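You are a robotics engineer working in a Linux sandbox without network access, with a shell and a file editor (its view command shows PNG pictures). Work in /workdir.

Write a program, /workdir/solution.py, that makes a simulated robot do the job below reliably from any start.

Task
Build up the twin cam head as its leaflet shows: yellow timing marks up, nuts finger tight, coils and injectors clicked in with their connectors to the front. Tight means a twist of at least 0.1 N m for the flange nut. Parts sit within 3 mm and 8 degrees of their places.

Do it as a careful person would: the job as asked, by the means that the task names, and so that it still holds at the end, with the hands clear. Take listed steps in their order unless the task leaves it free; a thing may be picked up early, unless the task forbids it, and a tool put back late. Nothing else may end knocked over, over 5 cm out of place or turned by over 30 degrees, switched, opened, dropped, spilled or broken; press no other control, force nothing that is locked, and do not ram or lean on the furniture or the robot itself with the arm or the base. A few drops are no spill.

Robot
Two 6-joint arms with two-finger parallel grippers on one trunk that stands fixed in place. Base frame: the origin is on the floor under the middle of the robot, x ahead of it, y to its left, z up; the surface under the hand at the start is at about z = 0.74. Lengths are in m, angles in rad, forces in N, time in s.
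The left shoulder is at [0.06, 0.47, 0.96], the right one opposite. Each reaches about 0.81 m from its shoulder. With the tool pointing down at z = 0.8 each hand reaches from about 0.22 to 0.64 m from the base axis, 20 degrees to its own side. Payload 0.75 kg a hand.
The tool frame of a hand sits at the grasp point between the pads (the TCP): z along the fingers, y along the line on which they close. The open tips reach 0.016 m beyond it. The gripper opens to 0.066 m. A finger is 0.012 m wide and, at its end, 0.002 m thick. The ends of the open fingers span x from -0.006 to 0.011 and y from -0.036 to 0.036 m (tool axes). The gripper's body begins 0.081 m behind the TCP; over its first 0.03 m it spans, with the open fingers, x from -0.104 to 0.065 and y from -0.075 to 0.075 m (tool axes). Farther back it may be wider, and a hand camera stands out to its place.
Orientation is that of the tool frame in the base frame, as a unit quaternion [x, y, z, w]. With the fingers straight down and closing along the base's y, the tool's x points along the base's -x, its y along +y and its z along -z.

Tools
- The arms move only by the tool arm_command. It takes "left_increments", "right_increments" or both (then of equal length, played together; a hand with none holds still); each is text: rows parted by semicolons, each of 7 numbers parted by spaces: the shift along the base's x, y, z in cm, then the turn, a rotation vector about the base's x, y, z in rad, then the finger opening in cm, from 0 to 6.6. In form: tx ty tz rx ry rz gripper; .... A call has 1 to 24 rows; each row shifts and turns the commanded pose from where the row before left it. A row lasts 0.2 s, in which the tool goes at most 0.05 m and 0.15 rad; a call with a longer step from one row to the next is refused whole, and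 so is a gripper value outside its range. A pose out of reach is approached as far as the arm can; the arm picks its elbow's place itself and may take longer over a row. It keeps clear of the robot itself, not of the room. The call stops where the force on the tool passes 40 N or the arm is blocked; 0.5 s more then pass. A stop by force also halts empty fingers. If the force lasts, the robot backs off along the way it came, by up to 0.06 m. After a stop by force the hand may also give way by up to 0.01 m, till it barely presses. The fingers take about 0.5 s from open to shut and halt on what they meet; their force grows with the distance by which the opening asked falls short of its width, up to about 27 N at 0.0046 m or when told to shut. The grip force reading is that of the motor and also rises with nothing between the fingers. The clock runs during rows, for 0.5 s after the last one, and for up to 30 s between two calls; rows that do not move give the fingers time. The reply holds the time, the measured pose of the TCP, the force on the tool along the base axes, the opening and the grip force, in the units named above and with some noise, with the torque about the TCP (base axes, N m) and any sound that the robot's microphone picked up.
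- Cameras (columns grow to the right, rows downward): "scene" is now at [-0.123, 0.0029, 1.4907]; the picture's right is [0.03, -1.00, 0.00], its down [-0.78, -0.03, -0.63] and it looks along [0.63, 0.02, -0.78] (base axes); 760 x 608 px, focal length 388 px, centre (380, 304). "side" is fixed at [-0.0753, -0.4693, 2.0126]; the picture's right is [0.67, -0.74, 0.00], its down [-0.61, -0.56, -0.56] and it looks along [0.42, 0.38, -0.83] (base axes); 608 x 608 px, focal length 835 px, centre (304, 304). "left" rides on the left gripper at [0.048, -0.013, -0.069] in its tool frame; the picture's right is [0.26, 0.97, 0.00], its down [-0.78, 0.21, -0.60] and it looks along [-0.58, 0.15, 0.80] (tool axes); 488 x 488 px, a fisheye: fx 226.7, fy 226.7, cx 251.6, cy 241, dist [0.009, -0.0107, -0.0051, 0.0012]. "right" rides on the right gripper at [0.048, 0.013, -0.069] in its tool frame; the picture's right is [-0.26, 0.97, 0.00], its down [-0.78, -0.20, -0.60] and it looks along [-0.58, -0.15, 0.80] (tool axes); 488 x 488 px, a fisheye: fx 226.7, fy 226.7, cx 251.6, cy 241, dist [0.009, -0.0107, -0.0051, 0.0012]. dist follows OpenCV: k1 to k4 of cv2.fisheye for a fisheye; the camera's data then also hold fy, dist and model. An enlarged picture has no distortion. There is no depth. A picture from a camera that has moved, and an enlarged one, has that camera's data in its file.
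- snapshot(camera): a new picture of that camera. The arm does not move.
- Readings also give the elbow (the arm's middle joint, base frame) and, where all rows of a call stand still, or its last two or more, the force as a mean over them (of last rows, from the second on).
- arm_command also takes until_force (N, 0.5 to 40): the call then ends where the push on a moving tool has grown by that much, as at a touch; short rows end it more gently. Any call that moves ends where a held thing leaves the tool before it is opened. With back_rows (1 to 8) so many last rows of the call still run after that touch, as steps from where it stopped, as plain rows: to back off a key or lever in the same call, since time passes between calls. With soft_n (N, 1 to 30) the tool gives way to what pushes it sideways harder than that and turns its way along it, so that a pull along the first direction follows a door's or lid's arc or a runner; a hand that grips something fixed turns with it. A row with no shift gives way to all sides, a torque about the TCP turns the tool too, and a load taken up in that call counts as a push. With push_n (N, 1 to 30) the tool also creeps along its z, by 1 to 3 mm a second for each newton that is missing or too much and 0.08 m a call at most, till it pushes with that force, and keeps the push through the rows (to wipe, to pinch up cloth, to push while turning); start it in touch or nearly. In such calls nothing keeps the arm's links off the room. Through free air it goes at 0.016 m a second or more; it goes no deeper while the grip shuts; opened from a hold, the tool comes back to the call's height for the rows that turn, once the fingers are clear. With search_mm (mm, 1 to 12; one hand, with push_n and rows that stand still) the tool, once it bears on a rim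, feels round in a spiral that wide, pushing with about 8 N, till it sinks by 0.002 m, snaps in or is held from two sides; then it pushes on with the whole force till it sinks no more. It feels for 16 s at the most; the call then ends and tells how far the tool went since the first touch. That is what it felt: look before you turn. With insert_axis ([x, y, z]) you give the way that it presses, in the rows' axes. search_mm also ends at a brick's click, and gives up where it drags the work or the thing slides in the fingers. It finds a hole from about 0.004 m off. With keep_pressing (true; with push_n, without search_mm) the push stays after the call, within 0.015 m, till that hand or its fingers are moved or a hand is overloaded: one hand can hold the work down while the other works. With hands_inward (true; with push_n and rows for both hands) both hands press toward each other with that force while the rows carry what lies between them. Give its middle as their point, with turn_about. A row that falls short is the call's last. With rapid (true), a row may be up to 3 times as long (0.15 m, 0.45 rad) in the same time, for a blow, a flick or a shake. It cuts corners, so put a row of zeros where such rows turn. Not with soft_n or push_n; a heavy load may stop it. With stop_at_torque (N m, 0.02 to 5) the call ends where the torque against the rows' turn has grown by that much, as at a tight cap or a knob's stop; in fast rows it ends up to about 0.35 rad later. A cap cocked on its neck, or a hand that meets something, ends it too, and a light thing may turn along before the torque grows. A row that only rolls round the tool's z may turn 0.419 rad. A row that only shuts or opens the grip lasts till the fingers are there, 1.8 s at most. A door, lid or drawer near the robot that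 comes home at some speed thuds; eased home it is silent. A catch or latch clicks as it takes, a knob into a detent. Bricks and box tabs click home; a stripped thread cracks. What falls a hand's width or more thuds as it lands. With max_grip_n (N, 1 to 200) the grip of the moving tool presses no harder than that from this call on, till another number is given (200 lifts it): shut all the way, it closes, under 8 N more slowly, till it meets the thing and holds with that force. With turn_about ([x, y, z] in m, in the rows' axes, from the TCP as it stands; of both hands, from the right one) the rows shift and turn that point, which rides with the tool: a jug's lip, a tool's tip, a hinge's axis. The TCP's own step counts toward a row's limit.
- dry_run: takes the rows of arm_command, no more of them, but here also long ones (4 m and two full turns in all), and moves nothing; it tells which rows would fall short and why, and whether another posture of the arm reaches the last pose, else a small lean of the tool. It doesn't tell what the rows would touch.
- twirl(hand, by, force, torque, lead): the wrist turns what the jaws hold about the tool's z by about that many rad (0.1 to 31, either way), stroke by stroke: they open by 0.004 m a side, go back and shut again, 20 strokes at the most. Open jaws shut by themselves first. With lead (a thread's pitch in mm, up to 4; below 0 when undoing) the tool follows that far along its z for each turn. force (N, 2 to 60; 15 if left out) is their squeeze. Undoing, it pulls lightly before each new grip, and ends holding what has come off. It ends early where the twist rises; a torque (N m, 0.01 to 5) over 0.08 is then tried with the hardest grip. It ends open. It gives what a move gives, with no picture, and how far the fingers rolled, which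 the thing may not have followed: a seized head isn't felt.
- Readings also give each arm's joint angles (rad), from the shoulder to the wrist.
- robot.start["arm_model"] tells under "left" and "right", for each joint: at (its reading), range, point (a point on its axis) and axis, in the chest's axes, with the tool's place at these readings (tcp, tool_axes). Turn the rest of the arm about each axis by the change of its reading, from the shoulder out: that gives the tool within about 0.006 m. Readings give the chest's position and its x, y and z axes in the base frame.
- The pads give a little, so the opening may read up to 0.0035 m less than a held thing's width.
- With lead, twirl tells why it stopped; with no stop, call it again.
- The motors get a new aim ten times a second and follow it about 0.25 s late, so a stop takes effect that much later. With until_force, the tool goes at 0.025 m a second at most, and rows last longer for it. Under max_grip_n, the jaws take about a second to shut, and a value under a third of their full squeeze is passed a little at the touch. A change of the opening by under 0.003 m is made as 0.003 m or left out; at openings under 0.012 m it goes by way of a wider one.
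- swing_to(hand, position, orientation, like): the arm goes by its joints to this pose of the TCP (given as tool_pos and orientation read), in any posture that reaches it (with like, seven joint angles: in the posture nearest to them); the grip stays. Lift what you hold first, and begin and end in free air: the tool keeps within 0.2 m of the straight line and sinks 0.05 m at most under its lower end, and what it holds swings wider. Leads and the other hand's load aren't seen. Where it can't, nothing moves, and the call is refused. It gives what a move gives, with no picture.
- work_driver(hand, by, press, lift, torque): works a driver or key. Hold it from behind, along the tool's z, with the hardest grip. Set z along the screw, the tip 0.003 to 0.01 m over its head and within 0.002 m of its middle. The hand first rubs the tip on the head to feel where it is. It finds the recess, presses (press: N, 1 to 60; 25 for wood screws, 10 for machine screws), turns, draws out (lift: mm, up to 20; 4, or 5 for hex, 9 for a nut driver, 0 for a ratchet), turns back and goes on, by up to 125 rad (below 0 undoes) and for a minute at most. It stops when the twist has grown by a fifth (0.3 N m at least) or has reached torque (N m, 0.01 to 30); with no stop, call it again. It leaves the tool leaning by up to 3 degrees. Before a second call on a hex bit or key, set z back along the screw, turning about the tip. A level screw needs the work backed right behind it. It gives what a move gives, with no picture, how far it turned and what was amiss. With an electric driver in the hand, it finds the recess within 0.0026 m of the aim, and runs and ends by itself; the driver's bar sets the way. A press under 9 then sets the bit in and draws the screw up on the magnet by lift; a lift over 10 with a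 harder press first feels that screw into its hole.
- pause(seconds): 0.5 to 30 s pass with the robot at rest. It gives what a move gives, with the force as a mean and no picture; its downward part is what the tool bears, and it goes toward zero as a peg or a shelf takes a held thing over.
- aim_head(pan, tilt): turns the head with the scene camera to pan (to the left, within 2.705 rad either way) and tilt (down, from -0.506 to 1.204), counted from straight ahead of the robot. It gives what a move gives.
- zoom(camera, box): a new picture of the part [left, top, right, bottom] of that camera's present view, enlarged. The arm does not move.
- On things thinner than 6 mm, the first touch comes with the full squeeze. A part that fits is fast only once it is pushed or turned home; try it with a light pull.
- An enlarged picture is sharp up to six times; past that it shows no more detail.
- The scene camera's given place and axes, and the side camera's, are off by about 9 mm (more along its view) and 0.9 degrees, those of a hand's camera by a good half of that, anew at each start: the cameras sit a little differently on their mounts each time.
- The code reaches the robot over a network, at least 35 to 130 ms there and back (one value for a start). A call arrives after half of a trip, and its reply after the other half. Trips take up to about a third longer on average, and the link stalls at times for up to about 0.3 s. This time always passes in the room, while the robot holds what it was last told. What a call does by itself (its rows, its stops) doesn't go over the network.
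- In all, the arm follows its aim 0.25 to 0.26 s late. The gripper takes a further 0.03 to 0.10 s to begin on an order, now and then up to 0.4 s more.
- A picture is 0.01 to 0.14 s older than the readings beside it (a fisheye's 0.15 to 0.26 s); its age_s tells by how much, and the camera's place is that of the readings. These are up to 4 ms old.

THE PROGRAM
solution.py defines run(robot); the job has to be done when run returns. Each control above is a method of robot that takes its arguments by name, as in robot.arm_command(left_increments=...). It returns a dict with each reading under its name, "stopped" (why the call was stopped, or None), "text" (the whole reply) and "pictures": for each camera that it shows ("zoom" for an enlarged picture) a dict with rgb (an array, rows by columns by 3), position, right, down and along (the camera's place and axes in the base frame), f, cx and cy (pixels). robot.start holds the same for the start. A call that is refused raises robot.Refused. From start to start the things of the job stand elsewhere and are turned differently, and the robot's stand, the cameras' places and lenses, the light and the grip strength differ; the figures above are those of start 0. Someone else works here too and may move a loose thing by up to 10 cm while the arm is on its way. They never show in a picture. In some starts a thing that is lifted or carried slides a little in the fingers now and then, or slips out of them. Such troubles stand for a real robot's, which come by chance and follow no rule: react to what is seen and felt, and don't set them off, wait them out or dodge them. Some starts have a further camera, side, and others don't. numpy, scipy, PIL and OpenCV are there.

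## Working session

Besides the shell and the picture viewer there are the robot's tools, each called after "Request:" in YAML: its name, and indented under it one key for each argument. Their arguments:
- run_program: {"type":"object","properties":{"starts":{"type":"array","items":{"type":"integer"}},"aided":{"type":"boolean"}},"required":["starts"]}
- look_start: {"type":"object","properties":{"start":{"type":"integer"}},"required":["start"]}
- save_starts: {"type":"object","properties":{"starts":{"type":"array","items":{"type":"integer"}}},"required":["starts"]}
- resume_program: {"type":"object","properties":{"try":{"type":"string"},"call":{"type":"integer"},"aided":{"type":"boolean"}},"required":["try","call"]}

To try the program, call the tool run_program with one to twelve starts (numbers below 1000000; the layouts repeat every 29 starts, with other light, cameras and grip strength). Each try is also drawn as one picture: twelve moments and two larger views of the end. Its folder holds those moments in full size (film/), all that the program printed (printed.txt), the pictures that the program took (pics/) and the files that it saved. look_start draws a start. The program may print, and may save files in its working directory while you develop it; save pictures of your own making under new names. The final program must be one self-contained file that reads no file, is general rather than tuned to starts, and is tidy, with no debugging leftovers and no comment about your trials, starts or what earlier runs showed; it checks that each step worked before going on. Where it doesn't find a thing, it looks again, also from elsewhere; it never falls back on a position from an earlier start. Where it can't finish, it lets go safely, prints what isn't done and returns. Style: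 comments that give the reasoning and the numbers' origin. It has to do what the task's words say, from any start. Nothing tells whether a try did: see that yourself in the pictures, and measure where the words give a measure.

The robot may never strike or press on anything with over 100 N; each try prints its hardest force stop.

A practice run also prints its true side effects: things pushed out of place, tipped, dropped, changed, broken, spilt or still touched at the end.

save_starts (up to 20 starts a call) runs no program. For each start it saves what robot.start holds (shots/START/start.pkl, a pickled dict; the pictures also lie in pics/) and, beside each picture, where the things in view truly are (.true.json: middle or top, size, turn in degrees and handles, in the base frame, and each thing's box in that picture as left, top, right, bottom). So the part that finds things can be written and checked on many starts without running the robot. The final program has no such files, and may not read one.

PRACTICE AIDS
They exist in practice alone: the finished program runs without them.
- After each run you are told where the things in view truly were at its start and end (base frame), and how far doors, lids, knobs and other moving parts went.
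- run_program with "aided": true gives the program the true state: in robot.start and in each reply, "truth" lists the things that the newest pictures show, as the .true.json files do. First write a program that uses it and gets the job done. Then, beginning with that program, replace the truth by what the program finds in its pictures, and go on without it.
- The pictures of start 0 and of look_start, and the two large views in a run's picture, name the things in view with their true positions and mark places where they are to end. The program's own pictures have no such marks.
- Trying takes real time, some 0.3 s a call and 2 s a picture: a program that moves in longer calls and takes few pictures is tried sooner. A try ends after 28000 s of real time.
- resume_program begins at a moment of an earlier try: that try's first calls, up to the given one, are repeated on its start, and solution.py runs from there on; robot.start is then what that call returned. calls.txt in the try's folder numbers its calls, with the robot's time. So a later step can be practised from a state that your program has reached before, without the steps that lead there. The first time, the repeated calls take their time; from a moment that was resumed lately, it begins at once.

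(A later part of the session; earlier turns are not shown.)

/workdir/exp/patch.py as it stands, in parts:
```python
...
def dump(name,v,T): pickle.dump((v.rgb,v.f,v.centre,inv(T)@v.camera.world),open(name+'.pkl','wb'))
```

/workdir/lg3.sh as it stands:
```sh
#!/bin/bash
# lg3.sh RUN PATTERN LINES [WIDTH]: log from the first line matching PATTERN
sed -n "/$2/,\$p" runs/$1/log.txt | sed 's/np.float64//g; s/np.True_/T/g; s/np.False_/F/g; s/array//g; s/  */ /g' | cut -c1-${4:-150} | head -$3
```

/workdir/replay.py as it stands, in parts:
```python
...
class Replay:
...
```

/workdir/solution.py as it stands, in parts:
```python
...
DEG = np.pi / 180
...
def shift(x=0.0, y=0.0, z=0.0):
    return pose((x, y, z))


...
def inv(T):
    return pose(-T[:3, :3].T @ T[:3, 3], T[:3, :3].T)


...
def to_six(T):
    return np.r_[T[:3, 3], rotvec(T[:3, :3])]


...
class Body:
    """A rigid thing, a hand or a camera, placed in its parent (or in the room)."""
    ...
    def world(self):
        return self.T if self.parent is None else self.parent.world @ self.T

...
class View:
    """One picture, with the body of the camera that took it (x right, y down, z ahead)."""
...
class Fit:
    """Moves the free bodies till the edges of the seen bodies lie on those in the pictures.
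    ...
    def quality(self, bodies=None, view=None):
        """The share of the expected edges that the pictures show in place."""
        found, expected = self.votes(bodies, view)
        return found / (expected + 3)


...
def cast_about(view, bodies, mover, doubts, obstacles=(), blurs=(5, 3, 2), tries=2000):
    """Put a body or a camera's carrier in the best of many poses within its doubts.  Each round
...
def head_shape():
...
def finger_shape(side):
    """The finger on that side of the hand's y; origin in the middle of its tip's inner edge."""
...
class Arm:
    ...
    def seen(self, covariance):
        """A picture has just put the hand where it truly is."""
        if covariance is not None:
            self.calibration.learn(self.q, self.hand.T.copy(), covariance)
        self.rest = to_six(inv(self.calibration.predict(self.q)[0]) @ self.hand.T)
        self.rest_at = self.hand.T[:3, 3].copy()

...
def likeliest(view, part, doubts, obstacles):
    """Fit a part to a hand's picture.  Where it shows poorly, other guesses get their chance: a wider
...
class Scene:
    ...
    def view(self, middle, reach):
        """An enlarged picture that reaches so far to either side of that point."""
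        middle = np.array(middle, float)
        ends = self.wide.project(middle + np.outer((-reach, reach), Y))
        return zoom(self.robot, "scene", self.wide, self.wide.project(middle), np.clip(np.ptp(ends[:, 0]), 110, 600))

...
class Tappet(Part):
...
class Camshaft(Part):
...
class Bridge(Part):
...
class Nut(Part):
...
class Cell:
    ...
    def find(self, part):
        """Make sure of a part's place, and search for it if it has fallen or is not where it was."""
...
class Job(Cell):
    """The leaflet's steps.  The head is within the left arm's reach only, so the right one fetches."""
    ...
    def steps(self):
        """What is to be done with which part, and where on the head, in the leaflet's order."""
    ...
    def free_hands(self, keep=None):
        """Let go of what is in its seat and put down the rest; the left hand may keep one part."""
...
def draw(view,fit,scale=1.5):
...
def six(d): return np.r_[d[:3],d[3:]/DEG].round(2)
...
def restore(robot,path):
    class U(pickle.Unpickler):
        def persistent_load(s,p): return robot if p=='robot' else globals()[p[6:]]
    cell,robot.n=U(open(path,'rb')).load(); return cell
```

```bash
cd /workdir && for r in 42 43; do echo "#### $r"; ./lg3.sh 053_start$r "===== fit_nut" 200 | grep -v "guess\|lower\|^ at\|grasp\|spot" | sed -n '8,52p'; done
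```

```text
#### 42
 [v078] look nut marks 0.86 part 0.87 0.82 [ 1.14 0.07 0.13 -0.04 0.01 0.75] hand [ 0.13 0.06 -0.58 0.01 -0.13 -0.03]
 grip 12.3 [ 0.69 -0.47 0.41 0.03 -0.31 -0.25] 23.7
 lifted [ 0.26 -0.56 24.73 0.02 -0.18 -0.35] [ 3.6 -4.9 -5.8] t 1155.8 call 667
 [v079] look nut marks 0.7 part 0.70 0.66 [ 0.15 0.11 0.06 -0.25 3.6 0.19] hand [ 0.15 0.06 -0.08 0.04 0.05 0.08]
 go miss [ 0.56 -0.11 -0.72 -0.16 -0.03 0.07]
 poised [-0.01 0.2 2.2 ]
 down [ 0.34 -0.21 -2.38] 3.2
 ENTER True [ 0.14 -0.07 -2.38 -0.65 -0.76 0.01] call 678
 [v080] look nut marks 0.7 part 0.72 0.74 [ 6.35 0.23 -0.4 0.05 1.3 -0.81] hand [ 0.18 -0.17 -0.19 0.28 0.06 0.18]
 ON? [ 5.32 -3.52 -0.56 0.77 -0.02 -0.23]
TROUBLE the nut is not on its stud ('v081', ([671., 26., 894.]), [(([666., 30., 894.]), 0, -66.0), (([ 544., -257., 746.]), 0, -103.0)])
===== fit_nut [ 70. -95. 136.] attempt 1 t 1179.0 call 684
 strokes ((0.5887565368119854), 56) 45.0
 [v082] look nut marks 0.68 part 0.68 0.69 [-0.04 0.05 -0.07 -0.09 -0.16 -0.24] hand [ 0.09 -0.08 -0.14 0.13 0.1 0.04]
 go miss [ 1.16 1.38 -0.03 0.01 -0.14 0.35]
 poised [-0.52 -0.1 1.88]
 down [ 0.53 -0.8 -1.11] 3.4
 ENTER True [ 0.33 -0.66 -1.11 -0.33 -0.75 0.46] call 698
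 [v083] look nut marks 0.68 part 0.66 0.59 [ 3.82 0.27 0.74 -0.1 0.19 -1.23] hand [ 0.02 -0.1 0.01 0.1 0.03 -0.05]
 ON? [ 3.72 -2.43 1.79 -0.24 -0.48 -0.66]
TROUBLE the nut is not on its stud ('v084', ([669., 27., 899.]), [(([660., 33., 899.]), 1, -65.0), (([ 544., -257., 746.]), 0, -103.0)])
===== fit_nut [ 70. -95. 136.] attempt 2 t 1203.6 call 704
 strokes ((0.6009976540217739), 56) 45.0
 [v085] look nut marks 0.71 part 0.60 0.63 [ 6.61 0.82 -0.67 0.21 0.08 -0.96] hand [ 0.11 -0.03 -0.11 0.12 0.04 0.13]
 go miss [-0.71 0.74 0.65 -0. 0.23 0.11]
 poised [ 0.3 -0.17 2.4 ]
 down [ 0.65 -0.08 -2.01] 2.3
 ENTER True [ 0.45 0.07 -2.01 -1. -1.39 -0.06] call 713
 [v086] look nut marks 0.69 part 0.67 0.67 [ 0.28 0. -0.03 -0.02 -0.03 -0.26] hand [ 0.04 -0.13 0.04 0.27 -0.1 0.32]
 ON? [ 0.27 -0.39 -1.33 -0.91 -0.99 -0.52]
 stroke 25 w 12.3 h 7.4 t 1221.3 back [-1.51 -2.24 0.77]
TROUBLE the fingers missed the nut ('v087', ([665., 30., 882.]), [(([864., 71., 750.]), 99, 75.0), (([ 544., -257., 746.]), 0, -103.0)])
===== fit_nut [ 70. -95. 136.] attempt 3 t 1233.6 call 724
 strokes ((0.5801025991945776), 56) 45.0
 [v091] look nut marks 0.72 part 0.21 0.27 [ 0.1 -0.34 -9.52 0.01 -0. -6.5 ] hand [ 0.31 0.08 -0.1 -0.04 0.12 0.03]
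 [v092] look nut marks 0.7 part 0.26 0.32 [ 0.77 -0.41 7.27 0.01 0.09 -0.72] hand [ 0.02 0.24 0.14 -0.09 -0.19 0.14]
 [v093] look nut marks 0.69 part 0.19 0.21 [ -0.08 -0.04 -8.92 0. -0.01 -14.22] hand [ 0.32 -0.14 -0.21 0.03 0.2 -0.01]
TROUBLE the nut is not on its stud ('v094', ([665., 30., 882.]), [(([864., 71., 750.]), 99, 75.0), (([ 544., -257., 746.]), 0, -103.0)])
===== fit_nut [ 70. -95. 136.] attempt 4 t 1258.2 call 741
 not found nut 0.50 False [668.47 41.38 881.86] z [0. 0. 1.] ('v096', ([665., 30., 882.]), [(([864., 71., 750.]), 99, 75.0), (([ 544., -257., 746.]), 
 not found nut 0.50 False [668.47 41.38 881.86] z [0. 0. 1.] ('v097', ([665., 30., 882.]), [(([864., 71., 750.]), 99, 75.0), (([ 544., -257., 746.]), 
 not found nut 0.50 False [668.47 41.38 881.86] z [0. 0. 1.] ('v098', ([665., 30., 882.]), [(([864., 71., 750.]), 99, 75.0), (([ 544., -257., 746.]), 
TROUBLE the nut is nowhere to be seen ('v099', ([665., 30., 882.]), [(([864., 71., 750.]), 99, 75.0), (([ 544., -257., 746.]), 0, -103.0)])
===== fit_nut [ 70. -95. 136.] attempt 5 t 1278.2 call 761
 not found nut 0.50 False [668.47 41.38 881.86] z [0. 0. 1.] ('v101', ([665., 30., 882.]), [(([864., 71., 750.]), 99, 75.0), (([ 544., -257., 746.]), 
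#### 43
 [v054] look nut marks 0.71 part 0.85 0.77 [ 0.3 0.04 0.18 -0.01 0.04 0.62] hand [ 0.19 0.06 -0.7 0.03 -0.16 -0.02]
 grip 12.2 [ 0.19 0.01 -0.08 -0.53 -0.77 -0.23] 33.3
 lifted [ 0.89 -0.03 24.81 -0.54 -0.68 -0.15] [ 4. -4.1 -5.5] t 918.8 call 561
 [v055] look nut marks 0.7 part 0.67 0.70 [ 2.16 0.32 0.52 -0.52 4.19 -0.79] hand [-0.03 0.03 0.02 -0.02 0.03 -0.01]
 go miss [ 0.81 -0.15 0.65 -0.11 0.11 0.05]
 poised [ 0.14 -0.19 1.24]
 LOST nut [667.12 23.15 875.33 -0.97 -1.63 -36.43] stopped in row 3 (left hand): the held thing left the tool; the commanded pose is now the measured 
TROUBLE the nut slipped out of the fingers ('v056', ([666., 32., 747.]), [(([ 521., -195., 746.]), 0, -88.0), (([955., -96., 748.]), 99, -6.0)])
===== fit_nut [ 70. -95. 135.] attempt 1 t 935.4 call 573
 strokes ((0.5605132334199783), 56) 45.0
 [v057] look nut marks 0.65 part 0.38 0.37 [ 0.1 -0.05 -6.42 0.03 0.02 4.44] hand [-0.02 -0.11 -0.01 0.02 0.01 -0.1 ]
 [v058] look nut marks 0.72 part 0.22 0.26 [-0.1 -0.07 -9.96 0. -0.02 -0.49] hand [-0.07 0.03 0.14 -0.02 0. 0.03]
 [v059] look nut marks 0.72 part 0.20 0.26 [ 0.06 0.25 7.44 0.03 0.03 41.34] hand [-0.18 0.01 0.13 -0.02 -0.03 -0.05]
 [v060] look nut marks 0.7 part 0.18 0.24 [ 0.08 0.07 -9.43 -0.01 -0.01 -27.28] hand [-0.09 -0.01 0.16 0.14 -0.04 -0.03]
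TROUBLE the nut is not on its stud ('v061', ([665., 30., 882.]), [(([ 521., -195., 746.]), 0, -88.0), (([954., -96., 747.]), 99, -6.0)])
===== fit_nut [ 70. -95. 135.] attempt 2 t 952.4 call 589
 not found nut 0.50 False [665.74 21.4 882. ] z [ 0. -0. 1.] ('v063', ([665., 30., 882.]), [(([ 521., -195., 746.]), 0, -88.0), (([954., -96., 747.]),
 not found nut 0.50 False [665.74 21.4 882. ] z [ 0. -0. 1.] ('v064', ([665., 30., 882.]), [(([ 521., -195., 746.]), 0, -88.0), (([954., -96., 747.]),
 not found nut 0.50 False [665.74 21.4 882. ] z [ 0. -0. 1.] ('v065', ([665., 30., 882.]), [(([ 521., -195., 746.]), 0, -88.0), (([954., -96., 747.]),
TROUBLE the nut is nowhere to be seen ('v066', ([665., 30., 882.]), [(([ 521., -195., 746.]), 0, -88.0), (([954., -96., 747.]), 99, -6.0)])
===== fit_nut [ 70. -95. 135.] attempt 3 t 972.0 call 609
 not found nut 0.50 False [665.74 21.4 882. ] z [ 0. -0. 1.] ('v071', ([665., 30., 882.]), [(([ 521., -195., 746.]), 0, -88.0), (([954., -96., 747.]),
 not found nut 0.50 False [665.74 21.4 882. ] z [ 0. -0. 1.] ('v072', ([665., 30., 882.]), [(([ 521., -195., 746.]), 0, -88.0), (([954., -96., 747.]),
 not found nut 0.50 False [665.74 21.4 882. ] z [ 0. -0. 1.] ('v073', ([665., 30., 882.]), [(([ 521., -195., 746.]), 0, -88.0), (([954., -96., 747.]),
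TROUBLE the nut is nowhere to be seen ('v074', ([665., 30., 882.]), [(([ 521., -195., 746.]), 0, -88.0), (([954., -96., 747.]), 99, -6.0)])
===== fit_nut [ 70. -95. 135.] attempt 4 t 992.6 call 632
 not found nut 0.50 False [665.74 21.4 882. ] z [ 0. -0. 1.] ('v076', ([665., 30., 882.]), [(([ 521., -195., 746.]), 0, -88.0), (([954., -96., 747.]),
 not found nut 0.50 False [665.74 21.4 882. ] z [ 0. -0. 1.] ('v077', ([665., 30., 882.]), [(([ 521., -195., 746.]), 0, -88.0), (([954., -96., 747.]),
 not found nut 0.50 False [665.74 21.4 882. ] z [ 0. -0. 1.] ('v078', ([665., 30., 882.]), [(([ 521., -195., 746.]), 0, -88.0), (([954., -96., 747.]),
TROUBLE the nut is nowhere to be seen ('v079', ([665., 30., 882.]), [(([ 521., -195., 746.]), 0, -88.0), (([954., -96., 747.]), 99, -6.0)])
===== fit_nut [ 70. -95. 135.] attempt 5 t 1012.5 call 652
 not found nut 0.50 False [665.74 21.4 882. ] z [ 0. -0. 1.] ('v081', ([665., 30., 882.]), [(([ 521., -195., 746.]), 0, -88.0), (([954., -96., 747.]),
 not found nut 0.50 False [665.74 21.4 882. ] z [ 0. -0. 1.] ('v082', ([665., 30., 882.]), [(([ 521., -195., 746.]), 0, -88.0), (([954., -96., 747.]),
 not found nut 0.50 False [665.74 21.4 882. ] z [ 0. -0. 1.] ('v083', ([665., 30., 882.]), [(([ 521., -195., 746.]), 0, -88.0), (([954., -96., 747.]),
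TROUBLE the nut is nowhere to be seen ('v084', ([665., 30., 882.]), [(([ 521., -195., 746.]), 0, -88.0), (([954., -96., 747.]), 99, -6.0)])
===== fit_nut [ 70. -95. 135.] attempt 6 t 1033.1 call 672
 not found nut 0.50 False [665.74 21.4 882. ] z [ 0. -0. 1.] ('v086', ([665., 30., 882.]), [(([ 521., -195., 746.]), 0, -88.0), (([954., -96., 747.]),
 not found nut 0.50 False [665.74 21.4 882. ] z [ 0. -0. 1.] ('v087', ([665., 30., 882.]), [(([ 521., -195., 746.]), 0, -88.0), (([954., -96., 747.]),
 not found nut 0.50 False [665.74 21.4 882. ] z [ 0. -0. 1.] ('v088', ([665., 30., 882.]), [(([ 521., -195., 746.]), 0, -88.0), (([954., -96., 747.]),
TROUBLE the nut is nowhere to be seen ('v089', ([665., 30., 882.]), [(([ 521., -195., 746.]), 0, -88.0), (([954., -96., 747.]), 99, -6.0)])
===== fit_nut [ 70. -95. 135.] attempt 7 t 1052.6 call 692
 not found nut 0.50 False [665.74 21.4 882. ] z [ 0. -0. 1.] ('v091', ([665., 30., 882.]), [(([ 521., -195., 746.]), 0, -88.0), (([954., -96., 747.]),
 not found nut 0.50 False [665.74 21.4 882. ] z [ 0. -0. 1.] ('v092', ([665., 30., 882.]), [(([ 521., -195., 746.]), 0, -88.0), (([954., -96., 747.]),
 [v093] FOUND nut 0.52 True [604.42 -75.75 768.58] z [-0.07 0.66 -0.75] ('v094', ([605., -68., 769.]), [(([ 521., -195., 746.]), 0, -88.0), (([ 442., 
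 strokes ((0.5735539231509751), 56) 45.0
```

```bash
cd /workdir && grep -n "def nut_shape" -A22 src/c_shapes.py; for r in 046_start{2,5,7,9,10,11,12,13,14}; do ./lg3.sh $r "===== fit_nut (70, -95) attempt 0" 60 110 | grep -B2 "go miss" | grep look | head -1; done; echo; for r in 053_start{6,8,31,32,36,38,39}; do ./lg3.sh $r "===== fit_nut" 80 110 | grep -B3 "go miss\|ON?" | grep look | head -2; done; python3 - <<'EOF'
import cv2,glob,numpy as np
g=lambda r,k: cv2.imread(glob.glob('/workdir/runs/053_start%d/v%03d*'%(r,k))[0])[:,732:]
ims=[g(42,79),g(42,80),g(34,57),g(34,58)]
ims=[cv2.resize(i[150:550,170:570],(760,760),interpolation=cv2.INTER_CUBIC) for i in ims]
cv2.imwrite('/workdir/tmp/a.png',np.vstack([np.hstack(ims[:2]),np.hstack(ims[2:])]))
EOF
```

```text
136:def nut_shape():
137-    """Origin under the flange; two of its flats face along y."""
138-    s = Shape(1.8)
139-    ring, rise = polygon(1.7 * Z, NUT_FLATS / np.sqrt(3), 6), 11 * Z
140-    s.prism(ring, rise, edges=False)
141-    for corner in ring:
142-        s.line(corner, corner + rise)
143-    s.outline(polygon(12.9 * Z, 12 / np.sqrt(3), 6))       # the top, inside its chamfer
144-    for z in (0, NUT_HEIGHT):
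145-        s.circle(z * Z, 4.75)
146-    s.rod(0.2 * Z, 1.35 * Z, 8.6, sides=False)
147-    return s.done()
148-
149-
150-def injector_shape():
151-    """Origin in the middle of its top; the connector points along -x."""
152-    s = Shape(2)
153-    s.rod(-10 * Z, 0 * Z, 6, rims=(False, True), sides=False)
154-    s.rod(-45.6 * Z, -10.4 * Z, 8.7)
155-    s.box((-21, -8), (-6.5, 6.5), (-26.9, -16.2))
156-    s.rod(-INJECTOR_LENGTH * Z, -45.6 * Z, 6.6, rims=(True, False))
157-    return s.done()
158-
 [v068] look nut marks 0.77 part 0.76 0.73 [ 0.18 0.06 0.24 0.18 -1.57 -0.08] hand [-0.03 -0.03 0.06 0.02 -0.0
 [v062] look nut marks 0.69 part 0.59 0.63 [ 0.06 0.05 -0.71 -0.73 5.24 0.35] hand [-0.18 -0.03 0.19 0.01 -0.1
 [v059] look nut marks 0.72 part 0.53 0.56 [ 0.64 0.26 -0.52 0.29 2.61 -0. ] hand [-0.08 -0.11 0.07 0.01 -0.09
 [v058] look nut marks 0.6 part 0.64 0.65 [-0.06 0.07 -0.27 -0.4 2.06 0.1 ] hand [ 0.41 0.31 -0.11 -0.02 0.15 
 [v060] look nut marks 0.73 part 0.58 0.56 [ 0.29 0.08 -0.37 0.36 2.43 0.19] hand [-0.03 -0.12 -0.03 -0. -0.07
 [v056] look nut marks 0.72 part 0.52 0.57 [ 0.12 0.2 -0.6 -0.38 4.43 -0.29] hand [ 0.05 -0.03 -0.02 -0.02 -0.
 [v060] look nut marks 0.75 part 0.57 0.59 [ 0.58 0.26 -0.81 -0.52 4.18 0.05] hand [-0.09 -0.04 0.06 0.01 -0.0
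 [v059] look nut marks 0.78 part 0.76 0.71 [ 0.18 0.01 0.38 -0.37 -1.13 0.04] hand [-0.12 -0.14 0.02 0.02 -0.0
 [v059] look nut marks 0.75 part 0.55 0.60 [ 1.21 0.11 0.48 -0.76 4.13 -0.53] hand [-0.23 -0.01 0.19 0.06 -0.1

 [v065] look nut marks 0.72 part 0.73 0.71 [ 0.48 0.08 0.17 0.09 -1.21 0.38] hand [-0.05 0.05 0.09 -0.01 0.02 
 [v066] look nut marks 0.68 part 0.74 0.76 [ 0.21 0.02 0.02 0.06 -1.32 0.18] hand [-0.18 -0.09 0.15 -0.05 -0.0
 [v057] look nut marks 0.73 part 0.65 0.67 [ 0.61 -0. 0.28 -0.43 2.61 -0.1 ] hand [-0.12 0.15 0.23 0.04 -0.03 
 [v058] look nut marks 0.73 part 0.70 0.70 [ 0.32 -0.03 0.29 -0.06 0.77 -0.39] hand [-0.08 -0.17 0.03 0.17 0. 
 [v054] look nut marks 0.75 part 0.75 0.72 [ 0.25 0.06 0.25 -0.1 -0.65 0. ] hand [-0.19 0.03 0.19 0.03 -0.11 -
 [v055] look nut marks 0.76 part 0.69 0.69 [ 0.12 0.04 -0.03 0.42 -1.22 -0.24] hand [ 0.02 -0.02 0.08 -0.01 -0
 [v058] look nut marks 0.77 part 0.69 0.69 [-1.68 -0.23 0.56 -0.05 0.85 -0.45] hand [-0.16 -0.08 0.12 0.03 -0.
 [v059] look nut marks 0.69 part 0.65 0.61 [ 1.15 0.38 -0.83 -0.48 5.09 0.3 ] hand [ 0.01 -0.09 0.01 0.02 -0.0
 [v059] look nut marks 0.74 part 0.69 0.70 [ 1.9 0.3 0.21 -0.69 3.59 0.05] hand [-0.06 -0.01 0.09 -0. -0.04 -0
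 [v060] look nut marks 0.71 part 0.64 0.55 [-1.59 -0.44 -1.57 -0.49 4.33 1.29] hand [-0.15 -0.02 0.13 0.01 -0.
 [v056] look nut marks 0.75 part 0.62 0.65 [ 0.14 0.04 0.19 -0.33 -1.06 0.44] hand [-0.03 -0. -0.01 -0.03 0.04
 [v057] look nut marks 0.71 part 0.66 0.66 [ 0.31 -0.02 -0.59 -0.92 3.87 0.32] hand [ 0.01 0.03 -0.03 -0.07 0.
 [v059] look nut marks 0.64 part 0.48 0.49 [ 0.13 0.21 -0.15 0.56 2.39 0.04] hand [ 0.39 0.18 -0.17 -0. 0.09 0
 [v060] look nut marks 0.56 part 0.62 0.52 [ 1.4 -0.15 -0.04 -0.56 4.47 1.07] hand [ 0.34 0.09 -0.15 0.12 -0.0
```

View /workdir/tmp/a.png

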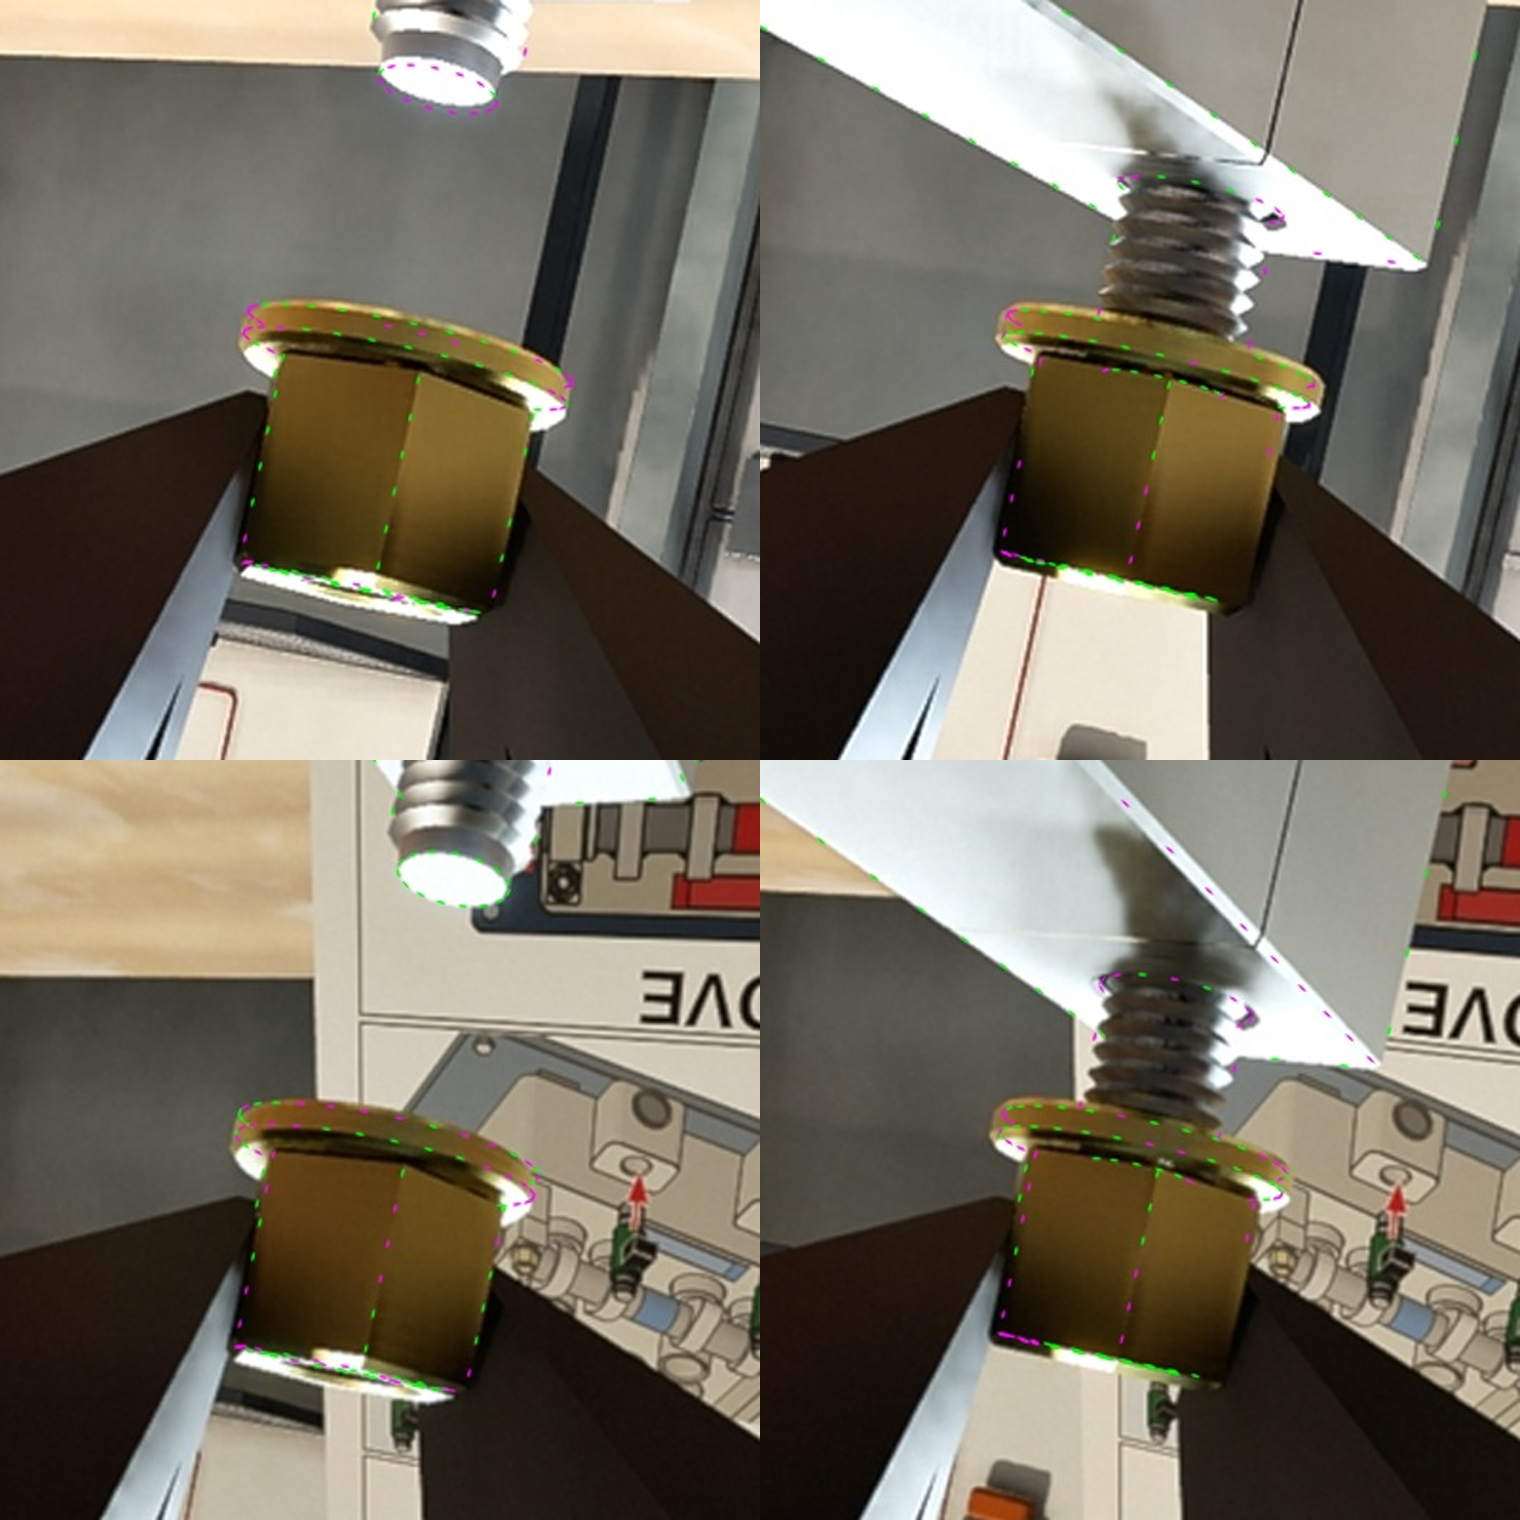

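```bash
cd /workdir && cp solution.py old/solution_053.py && mkdir -p tmp/nl && cat > tmp/t6.py <<'EOF'
# dump every likeliest() call of run 053 from the nut steps on
import sys,time,glob,copy,os; sys.path.insert(0,'/workdir'); sys.path.insert(0,'/workdir/old'); os.chdir('/workdir/tmp')
import solution_053 as S; from replay import Replay
import pickle,numpy as np
S.log=lambda *a,**k:None; S.note=lambda **k:None; S.show=lambda *a:None
ol=S.likeliest
class Stop(Exception): pass
for st in sys.argv[1:]:
  run='053_start'+st
  for k in (12,13,14,15):
    p='/workdir/runs/%s/ck_s%02d.pkl'%(run,k-1)
    if not os.path.exists(p): continue
    r=Replay(run); r.strict=False; c=S.restore(r,p); S.CELL[0]=c; seen=[0]
    def lk(view,part,doubts,obstacles):
        if part.parent is c.left.hand:
            seen[0]+=1
            with open('nl/%s_%d_%d.pkl'%(st,k,seen[0]),'wb') as f:
                ob=[S.Body(b.name,b.world,b.shape) for b in obstacles if np.linalg.norm(b.world[:3,3]-part.centre)<250]
                pickle.dump(dict(rgb=view.rgb,f=view.f,centre=view.centre,dist=view.dist,cam=view.camera.T,hand=c.left.hand.T,T=part.T,obs=[(b.name,b.T) for b in ob],width=c.left.width),f)
        return ol(view,part,doubts,obstacles)
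    S.likeliest=lk
    def rd(*a): raise Stop
    S.Job.run_down=rd
    step,part,seat=c.steps()[k]
    try: c.free_hands(); c.find(part); step(part,seat)
    except (Stop,S.Trouble,AssertionError) as e: print(run,k,seen,repr(e)[:60])
EOF
(python3 tmp/t6.py 6 8 31 32 33 34 > tmp/o1.txt 2>&1 &  python3 tmp/t6.py 36 38 39 42 43 > tmp/o2.txt 2>&1; wait); cat tmp/o1.txt tmp/o2.txt | grep -v Stop | tail; ls tmp/nl | wc -l
```

```text
053_start6 12 [0] Trouble('the nut is not where it was')
053_start8 13 [0] Trouble('the nut is not where it was')
053_start31 14 [2] Trouble('the nut slipped out of the fingers')
053_start33 12 [3] Trouble('the nut is not on its stud')
053_start33 13 [0] Trouble('the left arm does not reach [659.  38. 890.]')
053_start34 12 [2] Trouble('the nut is not on its stud')
053_start42 12 [2] Trouble('the nut is not on its stud')
053_start43 12 [1] Trouble('the nut slipped out of the fingers')
79
```

```bash
cd /workdir && cat > tmp/t7.py <<'EOF'
import sys,glob,os,pickle; sys.path.insert(0,'/workdir'); os.chdir('/workdir/tmp')
import solution as S; from solution import *
S.log=lambda *a,**k:None
shapes={'finger':None,'head':head_shape(),'bridge':Bridge.shape,'camshaft':Camshaft.shape,'tappet':Tappet.shape,'nut':Nut.shape}
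def load(p):
    d=pickle.load(open(p,'rb')); hand=Body('hand',d['hand']); cam=Body('cam',d['cam'],parent=hand)
    v=View(dict(rgb=d['rgb'],f=d['f'],cx=d['centre'][0],cy=d['centre'][1]),cam); nut=Nut(d['T'],hand)
    obs=[Body('f',shift(0,s*d['width']/2,0),finger_shape(s),hand) for s in(-1,1)]+[Body(n,T,shapes[n]) for n,T in d['obs'] if shapes.get(n)]
    return v,nut,obs
def fitq(v,nut,obs,T,spread):
    nut.T=T; cast_about(v,[nut],nut,spread,obs,blurs=(6,4,2),tries=1200)
    f=Fit([v],[nut],{nut:spread},obs,(4,3,2,1.5,1),{nut:T}); return f,six(to_six(inv(T)@nut.T))
if __name__=='__main__':
  ims=[]
  for p in sorted(glob.glob('nl/*_1.pkl'),key=lambda p:p.split('_')[1]):
    v,nut,obs=load(p); T=nut.T; tilt=np.arccos(-nut.T[2,2])/DEG
    f,d=fitq(v,nut,obs,T,np.array((0.3,0.4,0.6,0.008,0.004,0.02))); 
    if '_12_' in p: ims.append(cv2.resize(draw(v,f,3)[400:1100,400:1100],(380,380),interpolation=cv2.INTER_AREA))
    g,e=fitq(v,nut,obs,T,np.array(Nut.gripped))
    print(p[3:-6],'%.0f'%tilt,'%.2f'%f.quality(),d,'%.2f'%g.quality(),e)
  ims+=[ims[0]*0]*(12-len(ims)); cv2.imwrite('a.png',np.vstack([np.hstack(ims[i:i+4]) for i in (0,4,8)])[...,::-1])
EOF
python3 tmp/t7.py
```

```text
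8_12 54 0.66 [ 0.07 -0.01  0.79 -0.15 -0.13 -0.03] 0.61 [ 0.4   0.01  0.29 -0.14  2.78 -0.16]
34_12 55 0.53 [-0.18 -0.1   0.6  -0.04 -0.11  0.09] 0.54 [-0.02  0.07 -0.08 -0.09  4.15  0.61]
39_12 54 0.57 [-0.04  0.11  0.29 -0.12 -0.1   0.12] 0.44 [-0.    0.19 -0.17  0.27  3.01  0.1 ]
33_12 55 0.74 [-0.29 -0.04  0.35 -0.14 -0.16  0.22] 0.64 [ 1.14  0.01  0.6  -0.68  3.98 -1.06]
42_12 54 0.75 [-0.18  0.04  0.66 -0.05 -0.17 -0.06] 0.72 [ 0.14  0.14  0.09 -0.07  3.51  0.15]
43_12 55 0.65 [-0.06 -0.04  0.38 -0.06 -0.02 -0.3 ] 0.60 [ 0.84  0.12 -0.14 -0.2   2.09 -0.29]
32_12 54 0.72 [-0.07  0.02  0.23 -0.   -0.09 -0.25] 0.58 [ 0.32  0.06 -0.13 -0.46  1.71 -0.22]
36_12 54 0.69 [-0.31  0.05  0.01 -0.14 -0.2   0.02] 0.56 [ 0.06  0.16 -0.2  -0.25  0.61  0.45]
31_12 54 0.72 [ 0.01  0.05  0.26 -0.07 -0.07  0.03] 0.76 [ 0.17  0.06  0.24 -0.1  -0.44  0.02]
38_12 54 0.65 [-0.08  0.01  0.23 -0.18 -0.09  0.07] 0.62 [ 0.07  0.03  0.19 -0.34 -0.85  0.31]
32_13 36 0.82 [ 0.16  0.02  0.2  -0.06  0.07 -0.22] 0.84 [ 0.22  0.03  0.14 -0.09  0.25 -0.28]
38_13 36 0.86 [ 0.06  0.08  0.16  0.11 -0.01  0.14] 0.86 [ 0.11  0.09  0.15  0.16 -0.08  0.16]
31_13 30 0.82 [0.53 0.03 0.68 0.16 0.   0.44] 0.80 [ 0.75  0.08  0.52  0.24 -0.06  0.52]
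42_13 34 0.86 [ 0.07 -0.02  0.31 -0.12  0.02  0.39] 0.86 [ 0.09 -0.02  0.3  -0.17  0.08  0.43]
39_13 34 0.81 [-0.    0.15  0.12  0.2   0.04  0.17] 0.82 [-0.01  0.16  0.1   0.24  0.16  0.21]
43_13 34 0.83 [-0.39  0.03  0.08  0.18  0.03  0.43] 0.87 [-0.6   0.01  0.18  0.23  0.21  0.53]
6_13 34 0.75 [ 0.32 -0.06  0.57 -0.08 -0.06 -0.21] 0.76 [ 0.48 -0.03  0.51 -0.02 -0.36 -0.11]
34_13 34 0.83 [-0.47 -0.   -1.    0.06 -0.11  0.36] 0.85 [-0.59 -0.   -0.87  0.2  -0.49  0.5 ]
36_13 36 0.85 [-0.34 -0.02  1.47  0.02  0.03  0.25] 0.86 [-0.67 -0.05  1.64  0.05  0.15  0.4 ]
38_14 43 0.81 [-0.09  0.08 -0.23 -0.28 -0.07 -0.  ] 0.79 [-0.13  0.06 -0.21 -0.38 -0.21  0.01]
42_14 42 0.78 [-0.2  -0.03 -0.02 -0.29 -0.12 -0.06] 0.77 [-0.38 -0.08  0.11 -0.4  -0.66 -0.23]
36_14 44 0.77 [-0.17  0.02  0.23 -0.09 -0.09 -0.13] 0.72 [-0.34 -0.02  0.31 -0.15 -0.39 -0.2 ]
43_14 40 0.76 [-0.14  0.02  0.13 -0.05 -0.06  0.18] 0.71 [-0.21 -0.01  0.18 -0.09 -0.21  0.21]
8_14 44 0.68 [ 0.06 -0.07 -1.89 -0.06 -0.13  0.91] 0.78 [ 0.46 -0.09 -1.86 -0.29 -1.98  0.99]
32_14 44 0.79 [ 0.18  0.03  0.74  0.02 -0.09 -0.16] 0.76 [ 0.36  0.06  0.72  0.1  -0.53 -0.25]
34_14 41 0.79 [-0.11  0.01  0.28 -0.25 -0.08 -0.31] 0.79 [-0.14 -0.01  0.32 -0.35 -0.3  -0.38]
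6_14 43 0.72 [ 0.25 -0.01  0.83 -0.15 -0.07 -0.16] 0.74 [ 0.48 -0.01  0.78 -0.24 -0.49 -0.32]
31_14 40 0.74 [-0.03  0.07  0.35  0.12 -0.05  0.25] 0.63 [ 0.81  0.26 -0.64  0.18  3.05  0.56]
39_14 44 0.81 [-0.    0.1   0.28 -0.11 -0.08 -0.13] 0.78 [ 0.03  0.09  0.29 -0.15 -0.36 -0.16]
36_15 20 0.76 [ 0.09 -0.02  0.26 -0.12  0.   -0.11] 0.77 [ 0.11 -0.03  0.23 -0.18  0.03 -0.15]
43_15 20 0.83 [ 0.29  0.01  0.54 -0.08 -0.01  0.2 ] 0.83 [ 0.37  0.02  0.49 -0.11 -0.11  0.23]
38_15 21 0.87 [ 0.02  0.05  0.2  -0.14 -0.06  0.16] 0.86 [ 0.01  0.03  0.25 -0.22 -0.27  0.21]
42_15 20 0.80 [-0.16  0.    0.27  0.1   0.01 -0.1 ] 0.81 [-0.24  0.04  0.32  0.32  0.14  0.02]
39_15 20 0.81 [0.35 0.11 0.95 0.2  0.03 0.12] 0.82 [0.44 0.15 0.83 0.3  0.11 0.15]
8_15 19 0.80 [ 0.15 -0.02  0.31 -0.01  0.1   0.12] 0.86 [0.2  0.02 0.18 0.12 0.45 0.2 ]
34_15 20 0.80 [ 0.33 -0.02  0.35 -0.16 -0.02 -0.  ] 0.81 [ 0.42 -0.03  0.27 -0.27 -0.09 -0.05]
6_15 20 0.83 [-0.   -0.02 -0.12 -0.09 -0.   -0.08] 0.83 [ 0.   -0.03 -0.13 -0.15  0.02 -0.08]
31_15 20 0.79 [ 0.04  0.08  0.13 -0.19  0.04 -0.06] 0.82 [ 0.04  0.07  0.1  -0.29  0.19 -0.03]
32_15 20 0.76 [ 0.28  0.05  0.65  0.03 -0.01 -0.18] 0.76 [ 0.33  0.06  0.6   0.03 -0.08 -0.13]
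```

View /workdir/tmp/a.png

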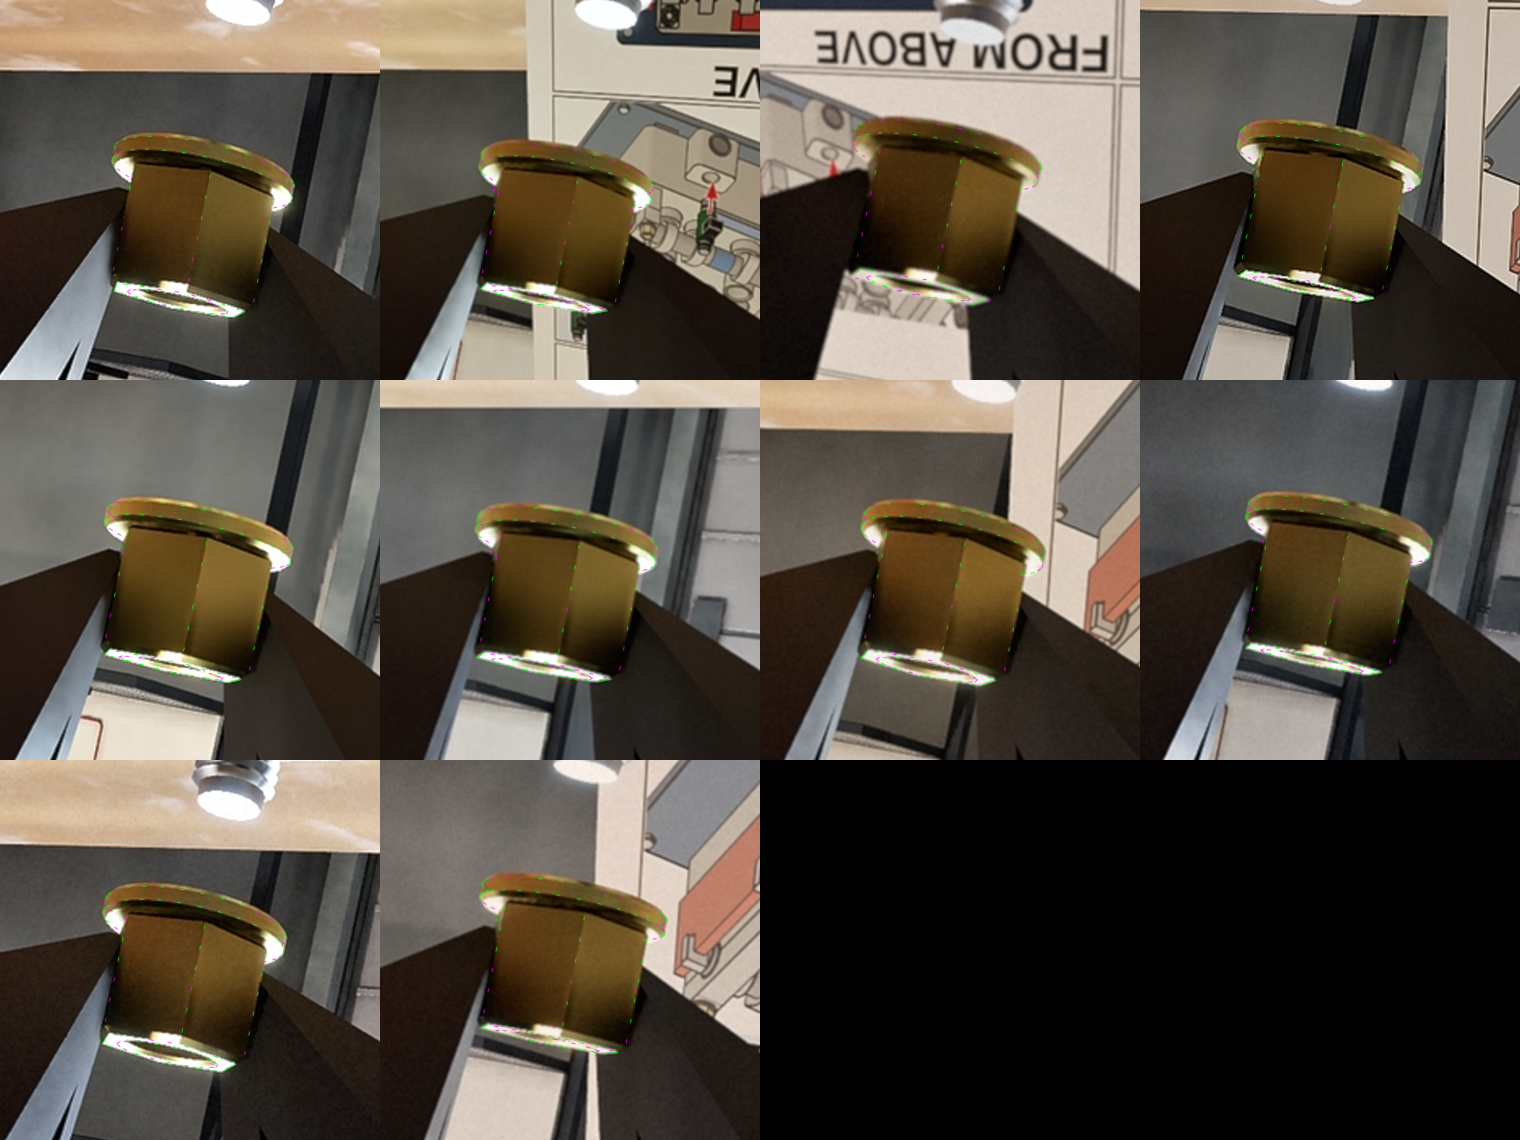

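```bash
cd /workdir && ./lg3.sh 053_start8 "===== fit_nut .-70. -95" 200 170 | grep -v "guess [0-9]\|lower\|^ at" | sed -n '1,30p'; echo ...; ./lg3.sh 053_start8 "LOST injector" 60 190 | grep -v "guess [0-9]\|lower" | head -36
```

```text
===== fit_nut [-70. -95. 135.] attempt 0 t 1274.6 call 711
 [v069] spot nut 0.69 [-0.41 0.19 -0.01 -0.01 0. 4.21]
 strokes ((0.9444999999999999), 36) 105.0
 grasp nut left merit -1.02 tool [ 0.59 0. -0.81] [4.52 0. 6.85]
 grasp nut right merit 0.95 tool [ 0. 0. -1.] [0. 0. 5.5]
 [v070] look nut marks 0.71 part 0.73 0.70 [0.36 0.49 0.02 0. 0.03 1.35] hand [-0.02 -0. -0.13 0.01 -0.06 -0. ]
 grip 12.4 [-0.17 -0.93 0.69 -0.1 -0.19 0.51] 33.0
 lifted [ 0.62 -0.4 25.17 -0.07 -0.37 0.61] [ 2.8 2.1 -3. ] t 1296.0 call 723
 put down nut 2 [340. 0. 739.8] lean 0 tool [ 0. -0. -1.]
 [v071] look nut marks 0.57 part 0.77 0.72 [ 0.09 -0.16 0.15 0.1 0.61 0.02] hand [-0.25 -0.16 0.19 -0. -0.01 0.04]
 [v072] spot nut 0.72 [ 0.17 0.38 -0. -0.02 0.01 -0.28]
 grasp nut left merit 0.84 tool [ 0.59 0. -0.81] [4.52 0. 6.85]
 grasp nut left merit 0.84 tool [ 0.59 0. -0.81] [4.52 0. 6.85]
 [v073] look nut marks 0.66 part 0.00 0.00 [ 0. 0. 0. 0. -0. 0.] hand [-0.27 0.02 -0.07 0.07 -0.06 0.01]
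TROUBLE the nut is not where it was ('v074', ([352., -0., 746.]), [(([425., -12., 746.]), 0, -126.0), (([ 494., -292., 746.]), 0, -63.0)])
===== fit_nut [-70. -95. 135.] attempt 1 t 1322.5 call 741
 [v075] spot nut 0.00 [ 0. 0. 0. -0. 0. -0.]
 guess nut 0.00 0.00 False [342.25 2.88 746.3 ] lean 0
 not found nut 0.50 False [342.25 2.88 746.3 ] z [0. 0. 1.] ('v076', ([352., -0., 746.]), [(([425., -12., 746.]), 0, -126.0), (([ 494., -292., 746.]), 0, -63.0)])
 guess nut 0.17 0.05 False [ 631.7 -251.33 747.48] lean 100
 guess nut 0.61 0.61 True [615.04 -75.41 761.06] lean 85
 [v077] guess nut 0.59 0.53 True [621.03 -85.27 765.02] lean 94
 guess nut 0.60 0.43 True [701.16 -86.72 748.9 ] lean 89
 guess nut 0.33 0.30 False [ 613.43 -277.15 767.48] lean 100
 guess nut 0.37 0.35 True [664.41 -75.85 747.5 ] lean 89
 FOUND nut 0.61 True [615.04 -75.41 761.06] z [-0.01 -1. 0.1 ] ('v078', ([625., -79., 761.]), [(([665., 30., 875.]), 0, -72.0), (([425., -12., 746.]), 0, -126.0)])
 strokes ((0.9444999999999999), 36) 105.0
 grasp nut left merit -1.04 tool [ 0.59 0. -0.81] [4.52 0. 6.85]
 grasp nut right merit -1.09 tool [ 0. 0. -1.] [0. 0. 5.5]
TROUBLE no hand can get at the nut ('v079', ([625., -79., 761.]), [(([665., 30., 875.]), 0, -72.0), (([425., -12., 746.]), 0, -126.0)])
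...
 LOST injector [644.19 489.82 829.76 0.28 0.97 0.32] None None t 1990.2
TROUBLE the injector slipped out of the fingers ('v132', ([650., 485., 775.]), [])
===== click_in [-100. -44. 110.] attempt 1 t 1990.2 call 1069
 guess injector 0.14 0.14 False [638.27 488.79 775.34] lean 1
 not found injector 0.55 False [638.33 489.22 775.34] z [ 0.01 -0.01 1. ] ('v133', ([650., 485., 775.]), [])
 guess injector 0.36 0.29 False [ 703.45 -113.68 742.09] lean 90
 guess injector 0.21 0.21 False [ 614.15 -262.2 760.09] lean 90
 guess injector 0.50 0.50 False [684.56 286.58 742.09] lean 90
 guess injector 0.32 0.32 False [ 701.44 -113.92 742.09] lean 90
 guess injector 0.23 0.23 False [ 609.75 -261.7 760.09] lean 90
 guess injector 0.18 0.18 False [ 703.53 -224.36 742.09] lean 90
 not found injector 0.55 False [638.33 489.22 775.34] z [ 0.01 -0.01 1. ] ('v134', ([650., 485., 775.]), [])
 guess injector 0.60 0.60 False [630.88 506.07 766.27] lean 90
 [v135] guess injector 0.56 0.55 False [695.45 463.51 748.27] lean 90
 guess injector 0.56 0.56 False [653.49 467.54 766.27] lean 90
 guess injector 0.56 0.56 False [697.46 502.8 748.27] lean 90
 guess injector 0.51 0.51 False [642.47 483.89 766.27] lean 90
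 FOUND injector 0.60 False [630.88 506.07 766.27] z [ 0.01 -1. -0. ] ('v136', ([642., 502., 766.]), [])
 grasp injector left merit -1.00 tool [ 0.42 0. -0.91] [ 3.63 0. -23.31]
 righting injector left 103 tool [-0. 0.03 -1. ] lean 90
 [v137] look injector marks 0.7 part 0.24 0.24 [10.72 -7.75 3.3 -4.6 0.16 -2.75] hand [ 0.06 -0.13 -0.13 -0.02 0.05 -0.03]
TROUBLE the injector is not where it was ('v138', ([642., 502., 766.]), [])
===== click_in [-100. -44. 110.] attempt 2 t 2019.5 call 1092
 [v139] spot injector 0.19 [ 4.32 -11.97 -0.06 0.11 0. -0.64]
 guess injector 0.15 0.15 False [635.57 508.15 766.27] lean 90
 not found injector 0.55 False [630.88 506.07 766.27] z [ 0.01 -1. -0. ] ('v140', ([642., 502., 766.]), [])
 guess injector 0.36 0.30 False [ 703.46 -113.69 742.09] lean 90
 guess injector 0.49 0.49 False [685.07 286.59 742.09] lean 90
 guess injector 0.71 0.71 True [512.9 392.26 752.1 ] lean 86
 [v141] guess injector 0.22 0.22 False [ 614.05 -262.18 760.09] lean 90
 guess injector 0.32 0.32 False [ 701.44 -113.91 742.09] lean 90
 guess injector 0.23 0.23 False [ 609.83 -261.72 760.09] lean 90
 FOUND injector 0.71 True [512.9 392.26 752.1 ] z [-0.97 0.25 0.07] ('v142', ([524., 389., 752.]), [])
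 grasp injector left merit -1.12 tool [ 0.71 0. -0.71] [ 2.83 0. -22.17]
 righting injector left 125 tool [ 0.1 -0.03 -0.99] lean 86
 [v143] look injector marks 0.82 part 0.66 0.69 [ 2.29 3.66 2.54 -1.29 -0.7 -2.57] hand [ 0.04 -0.24 -0.03 0.09 -0.07 0.11]
```

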